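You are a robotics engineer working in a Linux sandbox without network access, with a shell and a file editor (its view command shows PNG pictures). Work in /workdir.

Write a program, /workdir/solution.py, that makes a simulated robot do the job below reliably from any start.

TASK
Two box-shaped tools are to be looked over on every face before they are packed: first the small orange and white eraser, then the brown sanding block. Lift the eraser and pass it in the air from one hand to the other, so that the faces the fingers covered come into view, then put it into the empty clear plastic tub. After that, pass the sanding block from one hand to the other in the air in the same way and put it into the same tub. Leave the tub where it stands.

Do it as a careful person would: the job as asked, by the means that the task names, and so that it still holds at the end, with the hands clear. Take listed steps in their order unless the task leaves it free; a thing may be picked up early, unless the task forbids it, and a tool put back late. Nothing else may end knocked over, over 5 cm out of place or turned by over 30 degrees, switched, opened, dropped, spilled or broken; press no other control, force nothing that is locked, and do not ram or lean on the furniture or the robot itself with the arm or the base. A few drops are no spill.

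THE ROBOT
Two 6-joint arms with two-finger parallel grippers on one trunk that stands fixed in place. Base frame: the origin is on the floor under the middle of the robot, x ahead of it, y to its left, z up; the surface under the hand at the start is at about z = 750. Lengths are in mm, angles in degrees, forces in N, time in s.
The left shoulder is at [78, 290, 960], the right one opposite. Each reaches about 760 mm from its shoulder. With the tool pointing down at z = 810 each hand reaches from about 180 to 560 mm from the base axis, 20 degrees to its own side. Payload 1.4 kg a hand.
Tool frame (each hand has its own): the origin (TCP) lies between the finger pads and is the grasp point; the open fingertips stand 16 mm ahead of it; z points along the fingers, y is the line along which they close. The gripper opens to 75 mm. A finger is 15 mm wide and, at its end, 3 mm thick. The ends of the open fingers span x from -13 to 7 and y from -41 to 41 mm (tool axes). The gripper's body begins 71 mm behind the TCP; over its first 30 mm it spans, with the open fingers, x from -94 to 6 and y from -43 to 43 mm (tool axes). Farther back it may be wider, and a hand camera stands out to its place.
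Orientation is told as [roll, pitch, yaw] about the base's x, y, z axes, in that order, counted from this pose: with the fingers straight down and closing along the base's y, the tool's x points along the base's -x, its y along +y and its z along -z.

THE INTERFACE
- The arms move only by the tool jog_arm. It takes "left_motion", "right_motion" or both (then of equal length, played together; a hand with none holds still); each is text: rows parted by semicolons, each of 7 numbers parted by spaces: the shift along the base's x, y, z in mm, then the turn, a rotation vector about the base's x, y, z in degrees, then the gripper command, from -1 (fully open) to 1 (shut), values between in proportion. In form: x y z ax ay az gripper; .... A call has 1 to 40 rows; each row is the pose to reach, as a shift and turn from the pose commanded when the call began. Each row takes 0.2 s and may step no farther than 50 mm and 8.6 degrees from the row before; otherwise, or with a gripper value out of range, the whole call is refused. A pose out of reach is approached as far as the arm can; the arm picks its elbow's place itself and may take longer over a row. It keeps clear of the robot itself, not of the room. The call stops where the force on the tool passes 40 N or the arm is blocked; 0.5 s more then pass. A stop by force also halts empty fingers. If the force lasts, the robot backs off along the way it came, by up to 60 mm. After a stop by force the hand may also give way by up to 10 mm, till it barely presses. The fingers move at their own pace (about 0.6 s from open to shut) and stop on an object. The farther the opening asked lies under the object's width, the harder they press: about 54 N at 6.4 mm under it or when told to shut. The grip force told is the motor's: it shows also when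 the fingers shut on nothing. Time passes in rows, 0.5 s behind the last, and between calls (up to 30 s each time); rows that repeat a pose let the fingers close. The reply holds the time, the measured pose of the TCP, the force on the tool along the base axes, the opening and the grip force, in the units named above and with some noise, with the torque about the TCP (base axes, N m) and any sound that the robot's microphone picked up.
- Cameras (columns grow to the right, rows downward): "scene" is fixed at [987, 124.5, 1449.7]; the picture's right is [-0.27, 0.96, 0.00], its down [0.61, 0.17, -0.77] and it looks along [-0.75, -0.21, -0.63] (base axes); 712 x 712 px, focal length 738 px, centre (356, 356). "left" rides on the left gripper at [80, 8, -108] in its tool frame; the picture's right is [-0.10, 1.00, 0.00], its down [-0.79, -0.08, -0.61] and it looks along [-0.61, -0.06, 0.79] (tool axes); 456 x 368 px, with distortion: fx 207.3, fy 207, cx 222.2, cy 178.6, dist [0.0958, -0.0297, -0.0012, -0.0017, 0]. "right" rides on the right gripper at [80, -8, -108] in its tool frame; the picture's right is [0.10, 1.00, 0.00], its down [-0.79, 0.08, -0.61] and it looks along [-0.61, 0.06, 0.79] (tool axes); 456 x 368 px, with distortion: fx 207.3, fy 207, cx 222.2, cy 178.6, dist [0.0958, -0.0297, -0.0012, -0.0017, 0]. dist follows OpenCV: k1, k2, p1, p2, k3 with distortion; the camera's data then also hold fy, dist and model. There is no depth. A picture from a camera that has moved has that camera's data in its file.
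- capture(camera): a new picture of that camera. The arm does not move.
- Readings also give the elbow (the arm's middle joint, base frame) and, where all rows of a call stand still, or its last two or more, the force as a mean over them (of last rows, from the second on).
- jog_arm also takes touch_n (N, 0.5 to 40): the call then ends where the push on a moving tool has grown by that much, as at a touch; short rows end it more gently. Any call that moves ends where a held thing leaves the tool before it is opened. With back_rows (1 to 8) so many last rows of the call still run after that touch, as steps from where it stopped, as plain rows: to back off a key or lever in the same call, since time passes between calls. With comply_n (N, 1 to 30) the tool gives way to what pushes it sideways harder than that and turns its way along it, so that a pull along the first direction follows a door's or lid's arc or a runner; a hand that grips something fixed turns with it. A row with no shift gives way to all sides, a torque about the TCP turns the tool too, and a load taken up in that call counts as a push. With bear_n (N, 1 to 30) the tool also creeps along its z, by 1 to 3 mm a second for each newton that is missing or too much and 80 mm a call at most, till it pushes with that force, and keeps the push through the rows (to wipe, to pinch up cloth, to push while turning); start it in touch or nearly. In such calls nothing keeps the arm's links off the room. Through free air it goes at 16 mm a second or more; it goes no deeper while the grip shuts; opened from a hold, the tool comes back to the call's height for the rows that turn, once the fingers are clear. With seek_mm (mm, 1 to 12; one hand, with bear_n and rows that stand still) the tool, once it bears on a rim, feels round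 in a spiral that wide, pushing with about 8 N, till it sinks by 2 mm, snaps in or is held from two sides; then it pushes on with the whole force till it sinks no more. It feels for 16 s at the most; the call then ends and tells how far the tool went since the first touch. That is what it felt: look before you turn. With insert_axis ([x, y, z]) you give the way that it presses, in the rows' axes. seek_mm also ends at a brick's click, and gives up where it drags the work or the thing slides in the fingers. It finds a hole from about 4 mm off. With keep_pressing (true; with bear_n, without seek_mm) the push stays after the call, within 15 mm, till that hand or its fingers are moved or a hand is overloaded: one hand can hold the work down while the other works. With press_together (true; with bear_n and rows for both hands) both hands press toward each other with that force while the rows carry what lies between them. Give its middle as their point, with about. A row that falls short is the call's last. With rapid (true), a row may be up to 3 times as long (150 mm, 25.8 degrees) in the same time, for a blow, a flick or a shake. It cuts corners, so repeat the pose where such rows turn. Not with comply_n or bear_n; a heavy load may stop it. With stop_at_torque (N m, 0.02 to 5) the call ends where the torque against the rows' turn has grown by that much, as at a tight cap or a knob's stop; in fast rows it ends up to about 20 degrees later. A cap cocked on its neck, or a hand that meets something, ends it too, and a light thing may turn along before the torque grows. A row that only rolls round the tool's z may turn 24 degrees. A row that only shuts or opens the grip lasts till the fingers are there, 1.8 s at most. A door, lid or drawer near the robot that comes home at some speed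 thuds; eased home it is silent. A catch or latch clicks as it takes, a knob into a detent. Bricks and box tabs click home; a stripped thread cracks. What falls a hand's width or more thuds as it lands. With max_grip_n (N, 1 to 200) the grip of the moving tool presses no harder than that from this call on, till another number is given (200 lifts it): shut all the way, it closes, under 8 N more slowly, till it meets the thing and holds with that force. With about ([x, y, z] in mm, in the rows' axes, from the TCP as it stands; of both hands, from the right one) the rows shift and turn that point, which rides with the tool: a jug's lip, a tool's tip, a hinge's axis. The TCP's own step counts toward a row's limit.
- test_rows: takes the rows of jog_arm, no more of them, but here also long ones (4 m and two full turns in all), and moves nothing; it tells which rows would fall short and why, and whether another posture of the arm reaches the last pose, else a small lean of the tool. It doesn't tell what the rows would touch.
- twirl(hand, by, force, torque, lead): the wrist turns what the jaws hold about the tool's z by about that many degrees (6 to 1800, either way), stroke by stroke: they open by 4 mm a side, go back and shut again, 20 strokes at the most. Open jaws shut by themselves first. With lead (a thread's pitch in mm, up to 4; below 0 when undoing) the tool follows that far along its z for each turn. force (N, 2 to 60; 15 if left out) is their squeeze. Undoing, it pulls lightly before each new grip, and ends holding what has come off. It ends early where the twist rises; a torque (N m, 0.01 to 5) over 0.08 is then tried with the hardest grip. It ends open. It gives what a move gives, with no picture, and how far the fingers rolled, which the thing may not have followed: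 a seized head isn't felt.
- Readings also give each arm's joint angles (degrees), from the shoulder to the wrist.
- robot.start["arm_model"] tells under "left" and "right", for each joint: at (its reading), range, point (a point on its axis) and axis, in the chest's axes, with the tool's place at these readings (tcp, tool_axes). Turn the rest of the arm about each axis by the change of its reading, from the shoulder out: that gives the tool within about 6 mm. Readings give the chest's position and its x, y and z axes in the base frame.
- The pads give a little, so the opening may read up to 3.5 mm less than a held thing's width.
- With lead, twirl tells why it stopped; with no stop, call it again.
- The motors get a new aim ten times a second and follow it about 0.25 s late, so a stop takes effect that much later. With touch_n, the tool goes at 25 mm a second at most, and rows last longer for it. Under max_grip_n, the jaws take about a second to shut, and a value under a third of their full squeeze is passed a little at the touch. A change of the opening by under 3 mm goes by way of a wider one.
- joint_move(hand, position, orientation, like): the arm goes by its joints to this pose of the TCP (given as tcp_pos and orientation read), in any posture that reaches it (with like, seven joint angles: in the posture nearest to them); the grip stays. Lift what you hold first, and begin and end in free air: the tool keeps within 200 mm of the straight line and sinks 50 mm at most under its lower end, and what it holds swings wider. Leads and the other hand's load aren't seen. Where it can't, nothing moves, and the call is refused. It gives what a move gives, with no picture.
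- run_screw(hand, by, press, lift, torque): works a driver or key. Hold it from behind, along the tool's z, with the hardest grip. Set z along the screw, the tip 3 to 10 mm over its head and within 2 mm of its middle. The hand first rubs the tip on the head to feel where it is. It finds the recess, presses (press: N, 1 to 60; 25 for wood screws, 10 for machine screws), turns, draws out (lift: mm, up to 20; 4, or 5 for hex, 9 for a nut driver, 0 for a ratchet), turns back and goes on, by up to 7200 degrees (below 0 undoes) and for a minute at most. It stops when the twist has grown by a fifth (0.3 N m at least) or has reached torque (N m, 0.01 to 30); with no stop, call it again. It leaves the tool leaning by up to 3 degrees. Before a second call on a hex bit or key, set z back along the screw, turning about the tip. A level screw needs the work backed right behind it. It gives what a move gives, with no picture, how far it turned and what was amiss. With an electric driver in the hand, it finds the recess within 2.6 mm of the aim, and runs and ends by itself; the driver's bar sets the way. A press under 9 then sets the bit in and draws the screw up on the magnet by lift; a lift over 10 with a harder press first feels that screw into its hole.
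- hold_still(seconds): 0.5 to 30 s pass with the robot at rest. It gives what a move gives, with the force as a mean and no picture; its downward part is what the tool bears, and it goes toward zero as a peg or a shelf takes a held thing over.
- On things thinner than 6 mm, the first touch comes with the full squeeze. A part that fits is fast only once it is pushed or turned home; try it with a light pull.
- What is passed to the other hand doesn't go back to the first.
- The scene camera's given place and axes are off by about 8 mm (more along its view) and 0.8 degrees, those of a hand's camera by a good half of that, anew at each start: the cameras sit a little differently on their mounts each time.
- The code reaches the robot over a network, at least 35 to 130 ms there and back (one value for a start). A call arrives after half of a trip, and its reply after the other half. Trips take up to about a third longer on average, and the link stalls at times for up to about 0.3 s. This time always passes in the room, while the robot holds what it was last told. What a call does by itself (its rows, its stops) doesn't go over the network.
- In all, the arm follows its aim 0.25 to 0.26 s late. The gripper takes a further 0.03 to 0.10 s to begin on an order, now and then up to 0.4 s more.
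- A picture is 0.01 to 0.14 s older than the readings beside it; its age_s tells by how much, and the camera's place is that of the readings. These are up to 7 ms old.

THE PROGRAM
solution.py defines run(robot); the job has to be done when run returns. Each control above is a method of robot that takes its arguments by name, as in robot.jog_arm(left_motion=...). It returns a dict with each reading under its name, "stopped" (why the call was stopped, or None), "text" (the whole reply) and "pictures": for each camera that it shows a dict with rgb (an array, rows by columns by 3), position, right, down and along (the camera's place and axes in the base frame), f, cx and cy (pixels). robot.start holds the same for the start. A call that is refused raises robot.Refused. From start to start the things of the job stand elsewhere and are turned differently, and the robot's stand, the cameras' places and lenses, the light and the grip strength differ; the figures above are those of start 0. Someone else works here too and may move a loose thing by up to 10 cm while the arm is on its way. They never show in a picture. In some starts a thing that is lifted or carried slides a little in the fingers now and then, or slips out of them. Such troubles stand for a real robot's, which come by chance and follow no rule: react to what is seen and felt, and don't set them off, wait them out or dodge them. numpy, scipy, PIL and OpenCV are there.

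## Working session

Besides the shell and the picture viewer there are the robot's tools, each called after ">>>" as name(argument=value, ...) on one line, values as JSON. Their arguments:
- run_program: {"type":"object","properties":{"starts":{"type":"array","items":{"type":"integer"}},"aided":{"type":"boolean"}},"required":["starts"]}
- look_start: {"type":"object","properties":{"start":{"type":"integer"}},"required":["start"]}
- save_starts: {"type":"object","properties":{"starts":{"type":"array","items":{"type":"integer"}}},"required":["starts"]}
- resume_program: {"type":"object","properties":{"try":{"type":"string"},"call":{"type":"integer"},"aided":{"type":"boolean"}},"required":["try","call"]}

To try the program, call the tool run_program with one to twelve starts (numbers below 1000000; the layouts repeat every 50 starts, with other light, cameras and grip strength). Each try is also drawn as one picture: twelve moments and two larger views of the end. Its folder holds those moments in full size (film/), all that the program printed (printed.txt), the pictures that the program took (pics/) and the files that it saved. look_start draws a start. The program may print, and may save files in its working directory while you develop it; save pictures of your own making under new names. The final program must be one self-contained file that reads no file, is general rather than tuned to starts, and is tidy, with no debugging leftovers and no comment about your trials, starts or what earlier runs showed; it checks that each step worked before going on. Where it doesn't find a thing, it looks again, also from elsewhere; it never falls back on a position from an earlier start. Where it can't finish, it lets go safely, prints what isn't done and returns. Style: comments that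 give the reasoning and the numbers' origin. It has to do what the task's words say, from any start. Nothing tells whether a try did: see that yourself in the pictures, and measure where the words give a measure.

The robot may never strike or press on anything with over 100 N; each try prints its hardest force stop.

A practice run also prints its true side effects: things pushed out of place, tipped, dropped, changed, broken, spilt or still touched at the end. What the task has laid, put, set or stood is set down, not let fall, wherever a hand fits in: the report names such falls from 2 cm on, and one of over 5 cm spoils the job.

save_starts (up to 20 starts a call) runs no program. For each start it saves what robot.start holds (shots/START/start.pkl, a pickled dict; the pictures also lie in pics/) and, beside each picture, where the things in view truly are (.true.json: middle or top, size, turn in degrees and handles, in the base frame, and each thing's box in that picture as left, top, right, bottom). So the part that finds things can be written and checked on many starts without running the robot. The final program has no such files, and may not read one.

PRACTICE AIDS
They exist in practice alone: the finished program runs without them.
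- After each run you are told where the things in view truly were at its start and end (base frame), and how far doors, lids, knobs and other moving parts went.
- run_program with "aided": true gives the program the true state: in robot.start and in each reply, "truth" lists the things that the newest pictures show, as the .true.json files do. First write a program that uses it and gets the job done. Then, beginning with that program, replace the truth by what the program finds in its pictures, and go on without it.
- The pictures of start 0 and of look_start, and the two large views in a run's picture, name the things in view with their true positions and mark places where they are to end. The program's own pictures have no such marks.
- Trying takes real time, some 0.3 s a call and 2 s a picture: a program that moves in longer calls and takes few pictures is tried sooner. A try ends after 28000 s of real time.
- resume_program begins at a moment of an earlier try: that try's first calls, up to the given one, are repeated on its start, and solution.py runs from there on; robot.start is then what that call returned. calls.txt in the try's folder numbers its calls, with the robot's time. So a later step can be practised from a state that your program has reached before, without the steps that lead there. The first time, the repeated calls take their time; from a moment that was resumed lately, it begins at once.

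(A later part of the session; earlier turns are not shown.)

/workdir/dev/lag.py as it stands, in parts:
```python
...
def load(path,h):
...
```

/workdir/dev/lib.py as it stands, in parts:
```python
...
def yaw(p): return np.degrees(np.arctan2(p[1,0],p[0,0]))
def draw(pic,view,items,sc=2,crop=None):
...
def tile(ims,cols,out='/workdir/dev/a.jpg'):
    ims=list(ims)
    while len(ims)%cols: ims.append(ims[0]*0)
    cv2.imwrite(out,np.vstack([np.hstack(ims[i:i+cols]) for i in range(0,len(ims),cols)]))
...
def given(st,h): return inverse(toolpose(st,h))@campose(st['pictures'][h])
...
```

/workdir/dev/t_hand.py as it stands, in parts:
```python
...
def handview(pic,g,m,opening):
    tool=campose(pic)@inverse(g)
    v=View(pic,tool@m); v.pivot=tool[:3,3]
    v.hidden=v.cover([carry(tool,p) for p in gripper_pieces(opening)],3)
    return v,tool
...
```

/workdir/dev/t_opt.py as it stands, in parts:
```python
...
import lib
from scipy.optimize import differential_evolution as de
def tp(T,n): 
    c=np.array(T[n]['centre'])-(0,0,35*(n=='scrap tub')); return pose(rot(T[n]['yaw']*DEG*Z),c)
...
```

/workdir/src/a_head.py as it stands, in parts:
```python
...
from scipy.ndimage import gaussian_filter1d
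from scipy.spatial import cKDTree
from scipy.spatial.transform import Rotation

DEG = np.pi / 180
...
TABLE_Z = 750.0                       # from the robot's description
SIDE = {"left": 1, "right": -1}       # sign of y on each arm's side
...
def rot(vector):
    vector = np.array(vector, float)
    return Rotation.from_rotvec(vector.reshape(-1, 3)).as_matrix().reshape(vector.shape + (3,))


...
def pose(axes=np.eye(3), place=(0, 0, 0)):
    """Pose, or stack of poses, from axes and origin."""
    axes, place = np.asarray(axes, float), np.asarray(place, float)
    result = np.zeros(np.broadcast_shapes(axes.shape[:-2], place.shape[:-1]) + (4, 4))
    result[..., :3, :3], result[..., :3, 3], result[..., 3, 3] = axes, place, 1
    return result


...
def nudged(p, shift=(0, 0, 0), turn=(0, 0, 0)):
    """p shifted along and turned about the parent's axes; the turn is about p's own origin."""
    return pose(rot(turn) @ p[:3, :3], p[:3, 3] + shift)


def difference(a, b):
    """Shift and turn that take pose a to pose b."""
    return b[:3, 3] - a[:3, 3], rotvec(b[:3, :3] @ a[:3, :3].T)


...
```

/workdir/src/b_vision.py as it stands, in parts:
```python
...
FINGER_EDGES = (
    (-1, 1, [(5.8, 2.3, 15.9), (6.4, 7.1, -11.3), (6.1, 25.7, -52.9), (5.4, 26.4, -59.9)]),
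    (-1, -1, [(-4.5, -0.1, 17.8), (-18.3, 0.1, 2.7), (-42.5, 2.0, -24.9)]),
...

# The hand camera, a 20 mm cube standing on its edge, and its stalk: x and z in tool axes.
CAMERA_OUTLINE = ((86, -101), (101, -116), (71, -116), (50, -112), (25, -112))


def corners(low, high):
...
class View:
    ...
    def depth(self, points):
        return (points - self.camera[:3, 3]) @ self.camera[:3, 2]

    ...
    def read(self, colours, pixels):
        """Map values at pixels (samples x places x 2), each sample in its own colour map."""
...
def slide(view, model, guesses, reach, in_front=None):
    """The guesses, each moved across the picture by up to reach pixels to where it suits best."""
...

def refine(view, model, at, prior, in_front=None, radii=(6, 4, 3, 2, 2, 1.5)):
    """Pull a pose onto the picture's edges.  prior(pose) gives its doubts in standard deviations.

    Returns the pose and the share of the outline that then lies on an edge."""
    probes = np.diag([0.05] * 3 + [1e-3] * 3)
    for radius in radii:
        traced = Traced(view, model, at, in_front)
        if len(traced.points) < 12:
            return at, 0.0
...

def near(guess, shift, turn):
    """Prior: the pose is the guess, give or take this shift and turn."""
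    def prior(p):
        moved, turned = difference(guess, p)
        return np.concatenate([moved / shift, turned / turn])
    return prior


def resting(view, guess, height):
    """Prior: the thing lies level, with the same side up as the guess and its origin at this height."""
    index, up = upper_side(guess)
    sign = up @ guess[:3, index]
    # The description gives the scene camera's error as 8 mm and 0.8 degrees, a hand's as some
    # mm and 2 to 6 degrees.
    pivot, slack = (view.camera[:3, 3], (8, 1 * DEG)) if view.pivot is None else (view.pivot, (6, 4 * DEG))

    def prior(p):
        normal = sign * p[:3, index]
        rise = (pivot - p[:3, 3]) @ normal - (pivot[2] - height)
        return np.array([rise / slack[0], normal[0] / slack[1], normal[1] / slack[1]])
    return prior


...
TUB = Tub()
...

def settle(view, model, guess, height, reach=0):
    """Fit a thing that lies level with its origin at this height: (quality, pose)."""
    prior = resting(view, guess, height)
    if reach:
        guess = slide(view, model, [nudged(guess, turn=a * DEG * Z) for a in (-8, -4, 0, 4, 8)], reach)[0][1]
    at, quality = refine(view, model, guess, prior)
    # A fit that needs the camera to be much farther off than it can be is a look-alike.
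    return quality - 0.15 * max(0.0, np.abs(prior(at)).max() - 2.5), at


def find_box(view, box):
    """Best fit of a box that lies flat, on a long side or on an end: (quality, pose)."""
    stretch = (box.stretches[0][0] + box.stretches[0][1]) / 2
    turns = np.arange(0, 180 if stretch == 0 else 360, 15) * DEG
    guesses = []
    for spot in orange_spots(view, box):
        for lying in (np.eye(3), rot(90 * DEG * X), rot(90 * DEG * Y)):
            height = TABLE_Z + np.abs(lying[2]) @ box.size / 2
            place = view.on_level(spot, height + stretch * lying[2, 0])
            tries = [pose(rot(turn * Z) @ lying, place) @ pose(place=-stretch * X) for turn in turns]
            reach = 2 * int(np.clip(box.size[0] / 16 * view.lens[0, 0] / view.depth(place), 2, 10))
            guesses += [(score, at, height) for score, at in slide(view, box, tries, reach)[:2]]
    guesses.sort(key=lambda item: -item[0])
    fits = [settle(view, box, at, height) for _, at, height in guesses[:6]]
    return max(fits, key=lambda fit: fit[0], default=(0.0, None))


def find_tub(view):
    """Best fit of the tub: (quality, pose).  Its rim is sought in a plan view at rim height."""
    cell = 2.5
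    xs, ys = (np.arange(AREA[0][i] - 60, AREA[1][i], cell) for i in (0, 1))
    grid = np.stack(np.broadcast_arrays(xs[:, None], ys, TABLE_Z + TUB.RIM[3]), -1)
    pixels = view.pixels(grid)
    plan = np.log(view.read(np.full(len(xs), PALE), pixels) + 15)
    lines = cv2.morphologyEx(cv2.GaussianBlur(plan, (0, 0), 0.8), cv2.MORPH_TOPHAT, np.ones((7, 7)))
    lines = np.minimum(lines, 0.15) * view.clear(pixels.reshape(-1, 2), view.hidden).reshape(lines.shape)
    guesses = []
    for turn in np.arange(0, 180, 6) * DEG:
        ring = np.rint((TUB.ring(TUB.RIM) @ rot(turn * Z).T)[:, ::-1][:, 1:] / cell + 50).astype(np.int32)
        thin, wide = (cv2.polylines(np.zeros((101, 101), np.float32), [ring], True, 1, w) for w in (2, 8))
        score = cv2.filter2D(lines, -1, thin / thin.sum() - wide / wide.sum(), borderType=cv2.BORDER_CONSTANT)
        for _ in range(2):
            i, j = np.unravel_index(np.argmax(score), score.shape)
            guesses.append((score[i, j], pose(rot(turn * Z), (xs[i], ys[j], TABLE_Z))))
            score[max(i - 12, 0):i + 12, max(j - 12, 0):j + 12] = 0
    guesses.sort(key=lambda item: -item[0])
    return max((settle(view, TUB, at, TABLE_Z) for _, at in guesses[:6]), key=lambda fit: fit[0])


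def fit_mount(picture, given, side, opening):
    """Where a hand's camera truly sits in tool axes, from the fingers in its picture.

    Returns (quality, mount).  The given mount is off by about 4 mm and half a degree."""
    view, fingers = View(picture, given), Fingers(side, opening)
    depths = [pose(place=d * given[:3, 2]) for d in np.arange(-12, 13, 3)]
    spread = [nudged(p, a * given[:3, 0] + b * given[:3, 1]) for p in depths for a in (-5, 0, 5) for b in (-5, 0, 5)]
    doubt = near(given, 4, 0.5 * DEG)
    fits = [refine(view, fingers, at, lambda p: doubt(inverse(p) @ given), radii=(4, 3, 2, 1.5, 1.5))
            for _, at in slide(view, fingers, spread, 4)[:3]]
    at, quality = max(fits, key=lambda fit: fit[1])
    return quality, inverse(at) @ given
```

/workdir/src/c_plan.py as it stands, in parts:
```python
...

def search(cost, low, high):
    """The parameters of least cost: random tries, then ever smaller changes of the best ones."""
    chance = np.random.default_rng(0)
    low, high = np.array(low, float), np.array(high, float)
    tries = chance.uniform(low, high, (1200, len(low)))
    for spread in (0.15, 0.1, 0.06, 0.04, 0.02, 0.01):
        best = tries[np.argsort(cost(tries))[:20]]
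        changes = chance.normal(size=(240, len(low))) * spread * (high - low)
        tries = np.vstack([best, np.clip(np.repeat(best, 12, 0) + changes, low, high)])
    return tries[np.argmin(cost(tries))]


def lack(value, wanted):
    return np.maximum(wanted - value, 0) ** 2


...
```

```bash
cd /workdir; python3 - <<'E'
p='src/b_vision.py'; s=open(p).read()
a=s.index('    (-1, 1, [(5.8'); b=s.index('\n\n\n',a)
a2=s.index('\n\n\n# The hand camera')
s=s[:a]+'''    (-1, 1, [(6.6, 2.6, 14.2), (7.2, 7.0, -13.1), (6.8, 25.1, -54.9), (6.1, 25.7, -62.0)]),
    (-1, -1, [(-3.7, 0.2, 16.1), (-17.5, 0.1, 1.0), (-41.7, 1.6, -26.6)]),
    (1, 1, [(7.6, 2.0, 15.1), (7.4, 7.3, -13.0), (6.3, 23.9, -50.8), (4.5, 24.9, -68.2)]),
    (1, -1, [(-2.5, -0.1, 13.1), (-16.9, 0.2, -0.2), (-40.8, 1.9, -26.8)]))'''+s[a2+1:]
a=s.index('def near(guess'); b=s.index('def resting(')
s=s[:a]+'''def near(guess, shift, turn, axes=np.eye(3)):
    """Prior: the pose is the guess, give or take this shift along and turn about these axes."""
    def prior(p):
        moved, rotated = difference(guess, p)
        return np.concatenate([moved @ axes / shift, rotated @ axes / turn])
    return prior


'''+s[b:]
a=s.index('def settle('); b=s.index('def find_box(')
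s=s[:a]+'''def track(view, model, guess, prior, reach=0, in_front=None):
    """Fit a thing that is within reach mm of the guess: (quality, pose)."""
    starts = [guess]
    if reach:
        facing = guess[:3, np.argmax(np.abs(view.camera[:3, 2] @ guess[:3, :3]))]
        pixels = int(np.clip(reach * view.lens[0, 0] / max(view.depth(guess[:3, 3]), 1), 4, 50))
        tries = [nudged(guess, turn=angle * DEG * facing) for angle in (-8, -4, 0, 4, 8)]
        starts += [at for _, at in slide(view, model, tries, pixels, in_front)[:2]]
    # A wide first search mends a guess that is off in depth; a narrow one is not led astray by clutter.
    fits = [refine(view, model, at, prior, in_front, first + (6, 4, 3, 2, 2, 1.5))
            for at in starts for first in ((), (20, 14, 9))]
    # A fit that goes far against what is known is a look-alike.
    return best_of((quality - 0.15 * max(0.0, np.abs(prior(at)).max() - 2.5), at) for at, quality in fits)


def best_of(fits):
    return max(fits, key=lambda fit: fit[0], default=(0.0, None))


'''+s[b:]
s=s.replace('''    fits = [settle(view, box, at, height) for _, at, height in guesses[:6]]
    return max(fits, key=lambda fit: fit[0], default=(0.0, None))''','''    return best_of(track(view, box, at, resting(view, at, height)) for _, at, height in guesses[:6])''')
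s=s.replace('''    return max((settle(view, TUB, at, TABLE_Z) for _, at in guesses[:6]), key=lambda fit: fit[0])''','''    return best_of(track(view, TUB, at, resting(view, at, TABLE_Z)) for _, at in guesses[:6])''')
s=s.replace("def refine(view, model, at, prior, in_front=None, radii=(6, 4, 3, 2, 2, 1.5)):","def refine(view, model, at, prior, in_front, radii):")
s=s.replace("radii=(4, 3, 2, 1.5, 1.5))","None, (4, 3, 2, 1.5, 1.5))")
open(p,'w').write(s)
p='src/c_plan.py'; s=open(p).read()
a=s.index('def search('); b=s.index('def lack(')
s=s[:a]+'''def search(cost, low, high):
    """The parameters of least cost between these bounds; cost takes a stack of parameter sets."""
    return differential_evolution(lambda tries: cost(tries.T), list(zip(low, high)), popsize=20, maxiter=60,
                                  seed=0, vectorized=True, updating="deferred", polish=False).x


'''+s[b:]
open(p,'w').write(s)
p='src/a_head.py'; s=open(p).read()
s=s.replace('from scipy.spatial import cKDTree\n','from scipy.optimize import differential_evolution\n')
open(p,'w').write(s)
E
sed -n 1,30p src/b_vision.py; cd dev; python3 t_hand.py | awk '{print}' | cut -c1-130 | grep -v 'q1.00' 
```

```text
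# ---------------------------------------------------------------- the gripper's shape

# Side view of a finger in tool axes: z, x of its slanting back edge, thickness.  The front
# edge is straight, at x = 7.  Tip and body are as described; the rest is measured in pictures.
FINGER = np.array([(16, -6, 3), (2, -19, 5), (-12, -31, 8), (-25, -43, 14),
                   (-45, -72, 23), (-52, -90, 26), (-71, -94, 26)], float)
FINGER_FRONT, FINGER_TIP = 7.0, 16.0
FULL_OPENING = 75.0

# Edges of the left gripper's fingers as its camera sees them, triangulated from pictures at
# several openings: (side in y, outer or inner edge, corners as x, distance from the pad, z).
# The right gripper is the mirror image.
FINGER_EDGES = (
    (-1, 1, [(6.6, 2.6, 14.2), (7.2, 7.0, -13.1), (6.8, 25.1, -54.9), (6.1, 25.7, -62.0)]),
    (-1, -1, [(-3.7, 0.2, 16.1), (-17.5, 0.1, 1.0), (-41.7, 1.6, -26.6)]),
    (1, 1, [(7.6, 2.0, 15.1), (7.4, 7.3, -13.0), (6.3, 23.9, -50.8), (4.5, 24.9, -68.2)]),
    (1, -1, [(-2.5, -0.1, 13.1), (-16.9, 0.2, -0.2), (-40.8, 1.9, -26.8)]))

# The hand camera, a 20 mm cube standing on its edge, and its stalk: x and z in tool axes.
CAMERA_OUTLINE = ((86, -101), (101, -116), (71, -116), (50, -112), (25, -112))


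def corners(low, high):
    return np.array(list(itertools.product(*zip(low, high))), float)


def gripper_pieces(opening):
    """The gripper as convex pieces, each given by its corners in tool axes."""
    pieces = [corners((-94, -45, -101), (FINGER_FRONT, 45, -64))]
0 scrap  r q0.92 err [-2.2 -6.9  1.6] yaw 0.1 u 2 tilt [1.9 1.2] in tool [-23.2   9.4 180.9] tcpz 932.1 0.7s
0 scrap  r q0.98 err [ 0.9 -6.3  2. ] yaw 0.4 u 2 tilt [ 1.5 -0.5] in tool [  5.8   0.8 119.4] tcpz 871.5 0.6s
1 eraser r q0.96 err [ 1.4 -0.1 -3.2] yaw -2.1 u 2 tilt [2.8 7.8] in tool [17.4 -3.5 52.1] tcpz 805.1 3.5s
1 scrap  l q0.99 err [-5.4 -3.7 -1.7] yaw 2.7 u 2 tilt [-2.4 -0.3] in tool [  5.1  -4.5 125.8] tcpz 874.1 0.7s
3 eraser r q0.78 err [269.6 144.8 -44.8] yaw -64.8 u 1 tilt [7.1 3.4] in tool [-211.6  247.8  148.9] tcpz 839.3 4.1s
3 eraser r q0.68 err [207.6 241.1  -4.8] yaw -47.3 u 1 tilt [1.4 0.8] in tool [-117.6  313.9  105. ] tcpz 836.7 4.3s
3 touch r q0.99 err [ 0.2 -1.  -2.9] yaw 1.9 u 2 tilt [ 4.6 -1.1] in tool [-10.   11.4  74.2] tcpz 825.3 3.7s
3 scrap  r q0.92 err [-25.5 -25.7 -15.7] yaw 0.7 u 2 tilt [5.6 2.2] in tool [ 46.1  -2.9 149.8] tcpz 887.2 0.7s
3 scrap  l q0.75 err [-26.   19.3 -20.9] yaw -2.4 u 2 tilt [ 4.4 -3.4] in tool [  6.7  33.8 149.9] tcpz 880.9 0.7s
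7 scrap  r q0.93 err [1.  4.5 4.2] yaw 7.2 u 2 tilt [-0.3  1. ] in tool [-48.7  -6.7 142.7] tcpz 884.3 0.7s
7 scrap  r q0.95 err [-4.  -3.6 -5. ] yaw 7.1 u 2 tilt [0.5 2.4] in tool [-28.5  -1.9 155.7] tcpz 891.5 0.7s
7 scrap  l q0.99 err [ 1.7 -4.8  1. ] yaw -5.3 u 2 tilt [1.8 1.9] in tool [  4.1   1.7 115.2] tcpz 866.2 0.6s
9 eraser r q0.97 err [-2.1  3.5  0.7] yaw -4.0 u 2 tilt [ 4.9 -0.4] in tool [ 17.7   3.3 113.7] tcpz 870.7 5.1s
9 scrap  r q0.98 err [-1.6 -1.9  7.2] yaw -5.2 u 2 tilt [ 1.1 -1.3] in tool [ -1.6  -1.8 108.8] tcpz 866.1 0.6s
9 sandin l q0.93 err [-23.6  24.1  28.7] yaw 76.4 u 0 tilt [-1.7 -1.4] in tool [48.1  8.3  6.9] tcpz 799.6 0.8s
9 scrap  l q0.63 err [274.2 240.8   6.7] yaw 28.8 u 2 tilt [-1.5 -1.1] in tool [ -8.6 173.3 128.6] tcpz 883.1 0.6s
9 scrap  l q0.98 err [ 5.  -5.7  6.7] yaw 1.5 u 2 tilt [-2.3  1.3] in tool [ -4.3  25.4 114.6] tcpz 872.1 0.6s
17 eraser r q0.99 err [ 0.3 -1.6 -2.4] yaw 4.2 u 2 tilt [-1.   0.1] in tool [18.  -1.4 48.5] tcpz 802.1 3.4s
17 scrap  r q0.93 err [ 0.5 22.  15.5] yaw 3.3 u 2 tilt [-3.8 -2. ] in tool [-39.8  58.5 157. ] tcpz 902.8 0.7s
17 scrap  r q0.74 err [10.1 33.1 32.3] yaw 3.5 u 2 tilt [-5.2 -3.8] in tool [-42.3  62.  137.1] tcpz 897.5 0.7s
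17 sandin l q0.99 err [-9.3  1.  -1.1] yaw -1.9 u 2 tilt [5.  1.4] in tool [ 24.    9.4 126. ] tcpz 890.3 0.8s
17 sandin l q0.90 err [-4.8 -1.4 -2.2] yaw -1.3 u 2 tilt [ 3.7 -0.6] in tool [23.4  1.  45.2] tcpz 807.9 0.8s
17 scrap  l q0.79 err [-36.5  60.7   5.8] yaw 89.1 u 2 tilt [-1.4 -1.3] in tool [ 92.5  85.9 153.7] tcpz 926.8 0.7s
17 scrap  l q0.80 err [ 124.  -171.8   -4.5] yaw 87.0 u 2 tilt [-2.2 -2.1] in tool [-102.7 -166.5  146.7] tcpz 882.0 0.7s
25 eraser r q0.98 err [-2.2  2.5  2. ] yaw 1.1 u 2 tilt [2.7 1.5] in tool [ 19.6   0.3 105.2] tcpz 864.5 3.8s
25 touch r q0.92 err [-2.9 -0.5  4.7] yaw 0.6 u 2 tilt [-3.6 -1. ] in tool [-18.1  82.6  28. ] tcpz 786.8 2.4s
25 scrap  r q0.92 err [-1.8  1.9  1.7] yaw 1.4 u 2 tilt [ 0.4 -0.5] in tool [-11.2 -45.9 152.5] tcpz 890.9 0.8s
25 scrap  r q0.94 err [-2.3  1.2  1. ] yaw 1.5 u 2 tilt [ 1.  -0.2] in tool [ -9.5 -36.4 160.7] tcpz 899.3 0.7s
25 sandin l q0.99 err [-12.4   1.4  -8.7] yaw -4.9 u 2 tilt [0.8 1.8] in tool [11.9 -1.1 51.2] tcpz 806.7 0.8s
25 scrap  l q0.97 err [  2.1 -17.8   7.1] yaw -4.3 u 2 tilt [-0.5  1.6] in tool [-86.3  37.7 165.8] tcpz 908.9 0.8s
25 scrap  l q0.86 err [ 23.4 -25.   22.8] yaw -4.2 u 2 tilt [-4.8  3.1] in tool [-58.7  29.2 161.2] tcpz 915.2 0.8s
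37 scrap  r q0.96 err [-2.9 22.3  7.9] yaw -7.0 u 2 tilt [ 0.2 -5.9] in tool [ 44.4  45.1 149.2] tcpz 917.6 0.7s
37 scrap  l q0.94 err [-10.5   9.   -5.3] yaw -0.4 u 2 tilt [ 3.9 -0.3] in tool [ 25.6 -80.1 173.5] tcpz 935.5 0.8s
37 scrap  l q0.94 err [-10.6   9.   -5.2] yaw -0.4 u 2 tilt [ 4.  -0.3] in tool [ 25.3 -79.3 173.1] tcpz 934.8 0.7s
```

```bash
cd /workdir/dev; cat > t_tub.py <<'E'
from lib import *
from t_hand import handview
ims=[]; sel={(3,1),(3,3),(9,2),(17,1),(17,2),(17,3),(25,3),(0,3)}
for s in (0,1,3,7,9,17,25,37):
    log=pickle.load(open(f'../runs/005_start{s}/log.pkl','rb')); st=log[0][1]
    G={h:given(st,h) for h in SIDE}; M={h:fit_mount(st['pictures'][h],G[h],h,75)[1] for h in SIDE}
    T={x['name']:x for x in st['truth']}['scrap tub']; c=np.array(T['centre'])-(0,0,35); tp=pose(rot(T['yaw']*DEG*Z),c)
    for k,(t,r) in enumerate([x for x in log if x[0]=='scrap tub']):
        h=list(r['pictures'])[0]; pic=r['pictures'][h]; v,tool=handview(pic,G[h],M[h],75)
        row=[]
        for q,at in (find_tub(v),track(v,TUB,tp,resting(v,tp,TABLE_Z),30)):
            row.append('q%.2f %s yaw %.1f tilt %s'%(q,at[:3,3]-c,(yaw(at)-T['yaw']+90)%180-90,np.degrees(at[:2,2])))
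            if (s,k) in sel: ims.append(draw(pic,v,[(TUB,at,None)],1))
        print(s,k,*row,sep=' | ')
tile(ims,4)
E
python3 t_tub.py
```

```text
0 | 0 | q0.92 [-2.2 -6.9  1.6] yaw 0.1 tilt [1.9 1.2] | q0.92 [-2.2 -6.9  1.6] yaw 0.1 tilt [1.9 1.2]
0 | 1 | q0.98 [ 0.9 -6.3  2. ] yaw 0.4 tilt [ 1.5 -0.5] | q0.98 [ 0.9 -6.3  2. ] yaw 0.4 tilt [ 1.5 -0.5]
0 | 2 | q1.00 [ -0.2 -20.3   1.9] yaw 2.3 tilt [-1.1  4.1] | q1.00 [ -0.2 -20.3   1.9] yaw 2.3 tilt [-1.1  4.1]
0 | 3 | q1.00 [-16.4   1.6  -7.4] yaw 2.1 tilt [1.3 0.4] | q1.00 [-16.4   1.6  -7.4] yaw 2.1 tilt [1.3 0.4]
1 | 0 | q1.00 [-2.9  4.5  1.5] yaw -1.7 tilt [-0.1 -1.2] | q1.00 [-2.9  4.5  1.5] yaw -1.7 tilt [-0.1 -1.2]
1 | 1 | q1.00 [-3.7  3.1  3.4] yaw -1.8 tilt [-0.9 -0.9] | q1.00 [-3.7  3.   3.4] yaw -1.8 tilt [-0.9 -0.9]
1 | 2 | q1.00 [  7.4 -15.7   4.7] yaw 3.0 tilt [-3.   1.4] | q1.00 [  7.4 -15.7   4.7] yaw 3.0 tilt [-3.   1.4]
1 | 3 | q0.99 [-5.4 -3.7 -1.7] yaw 2.7 tilt [-2.4 -0.3] | q0.99 [-5.4 -3.7 -1.7] yaw 2.7 tilt [-2.4 -0.3]
3 | 0 | q1.00 [ 4.9 -6.1  6.5] yaw 0.8 tilt [1.6 0.1] | q1.00 [ 4.9 -6.   6.5] yaw 0.8 tilt [ 1.6 -0.1]
3 | 1 | q0.92 [-25.5 -25.7 -15.7] yaw 0.7 tilt [5.6 2.2] | q0.92 [-25.5 -25.7 -15.7] yaw 0.7 tilt [5.6 2.2]
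3 | 2 | q1.00 [-5.3  7.6 -1. ] yaw -2.3 tilt [ 1.1 -2.6] | q1.00 [-5.3  7.6 -1. ] yaw -2.3 tilt [ 1.1 -2.6]
3 | 3 | q0.75 [-26.   19.3 -20.9] yaw -2.4 tilt [ 4.4 -3.4] | q0.47 [-15.3 -10.3  -9.7] yaw -2.5 tilt [-0.3  1.8]
7 | 0 | q0.93 [-0.  10.5  4.2] yaw 5.2 tilt [-0.3  1. ] | q0.93 [-0.  10.5  4.2] yaw 5.2 tilt [-0.3  1. ]
7 | 1 | q0.95 [-5.   2.4 -5. ] yaw 5.1 tilt [0.5 2.4] | q0.95 [-5.   2.4 -5. ] yaw 5.1 tilt [0.5 2.4]
7 | 2 | q1.00 [2.4 3.  1.4] yaw -7.0 tilt [1.3 1.1] | q1.00 [2.4 3.  1.4] yaw -7.0 tilt [1.3 1.1]
7 | 3 | q0.99 [0.7 1.2 1. ] yaw -7.3 tilt [1.8 1.9] | q0.99 [0.7 1.2 1. ] yaw -7.3 tilt [1.8 1.9]
9 | 0 | q1.00 [-9.5  4.6  3.6] yaw -5.3 tilt [ 1.3 -3.5] | q1.00 [-9.5  4.6  3.6] yaw -5.3 tilt [ 1.3 -3.5]
9 | 1 | q0.98 [-1.6 -1.9  7.2] yaw -5.2 tilt [ 1.1 -1.3] | q0.98 [-1.7 -1.9  7.2] yaw -5.2 tilt [ 1.3 -1.3]
9 | 2 | q0.63 [274.2 240.8   6.7] yaw 28.8 tilt [-1.5 -1.1] | q0.89 [ 4.3 -9.  -8.3] yaw 1.5 tilt [-1.1 -0.9]
9 | 3 | q0.98 [ 5.  -5.7  6.7] yaw 1.5 tilt [-2.3  1.3] | q0.98 [ 4.9 -5.7  6.7] yaw 1.5 tilt [-2.2  1.2]
17 | 0 | q0.93 [ 0.5 22.  15.5] yaw 3.3 tilt [-3.8 -2. ] | q0.93 [ 0.5 22.  15.5] yaw 3.3 tilt [-3.8 -2. ]
17 | 1 | q0.74 [10.1 33.1 32.3] yaw 3.5 tilt [-5.2 -3.8] | q0.74 [10.1 33.1 32.3] yaw 3.5 tilt [-5.2 -3.8]
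17 | 2 | q0.79 [-36.5  60.7   5.8] yaw 89.1 tilt [-1.4 -1.3] | q0.47 [22.2  9.2  6.8] yaw 2.1 tilt [0.9 1.1]
17 | 3 | q0.80 [ 124.  -171.8   -4.5] yaw 87.0 tilt [-2.2 -2.1] | q0.80 [-8.   8.3 -1.6] yaw -1.2 tilt [ 4.7 -3.1]
25 | 0 | q0.92 [-1.8  1.9  1.7] yaw 1.4 tilt [ 0.4 -0.5] | q0.92 [-1.8  1.9  1.7] yaw 1.4 tilt [ 0.4 -0.5]
25 | 1 | q0.94 [-2.3  1.2  1. ] yaw 1.5 tilt [ 1.  -0.2] | q0.94 [-2.3  1.2  1. ] yaw 1.5 tilt [ 1.  -0.2]
25 | 2 | q0.97 [  2.1 -17.8   7.1] yaw -4.3 tilt [-0.5  1.6] | q0.97 [  2.1 -17.8   7.1] yaw -4.3 tilt [-0.5  1.6]
25 | 3 | q0.86 [ 23.4 -25.   22.8] yaw -4.2 tilt [-4.8  3.1] | q0.42 [18.6 21.8 -4.6] yaw 0.7 tilt [ 2.8 -0.3]
37 | 0 | q1.00 [-8.2 20.4  4.6] yaw -7.2 tilt [ 0. -6.] | q1.00 [-8.2 20.4  4.6] yaw -7.2 tilt [ 0. -6.]
37 | 1 | q0.96 [-2.9 22.3  7.9] yaw -7.0 tilt [ 0.2 -5.9] | q0.96 [-2.9 22.3  7.9] yaw -7.0 tilt [ 0.2 -5.9]
37 | 2 | q0.94 [-10.5   9.   -5.3] yaw -0.4 tilt [ 3.9 -0.3] | q0.94 [-10.5   9.   -5.3] yaw -0.4 tilt [ 3.9 -0.3]
37 | 3 | q0.94 [-10.6   9.   -5.2] yaw -0.4 tilt [ 4.  -0.3] | q0.94 [-10.6   9.   -5.2] yaw -0.4 tilt [ 4.  -0.3]
```

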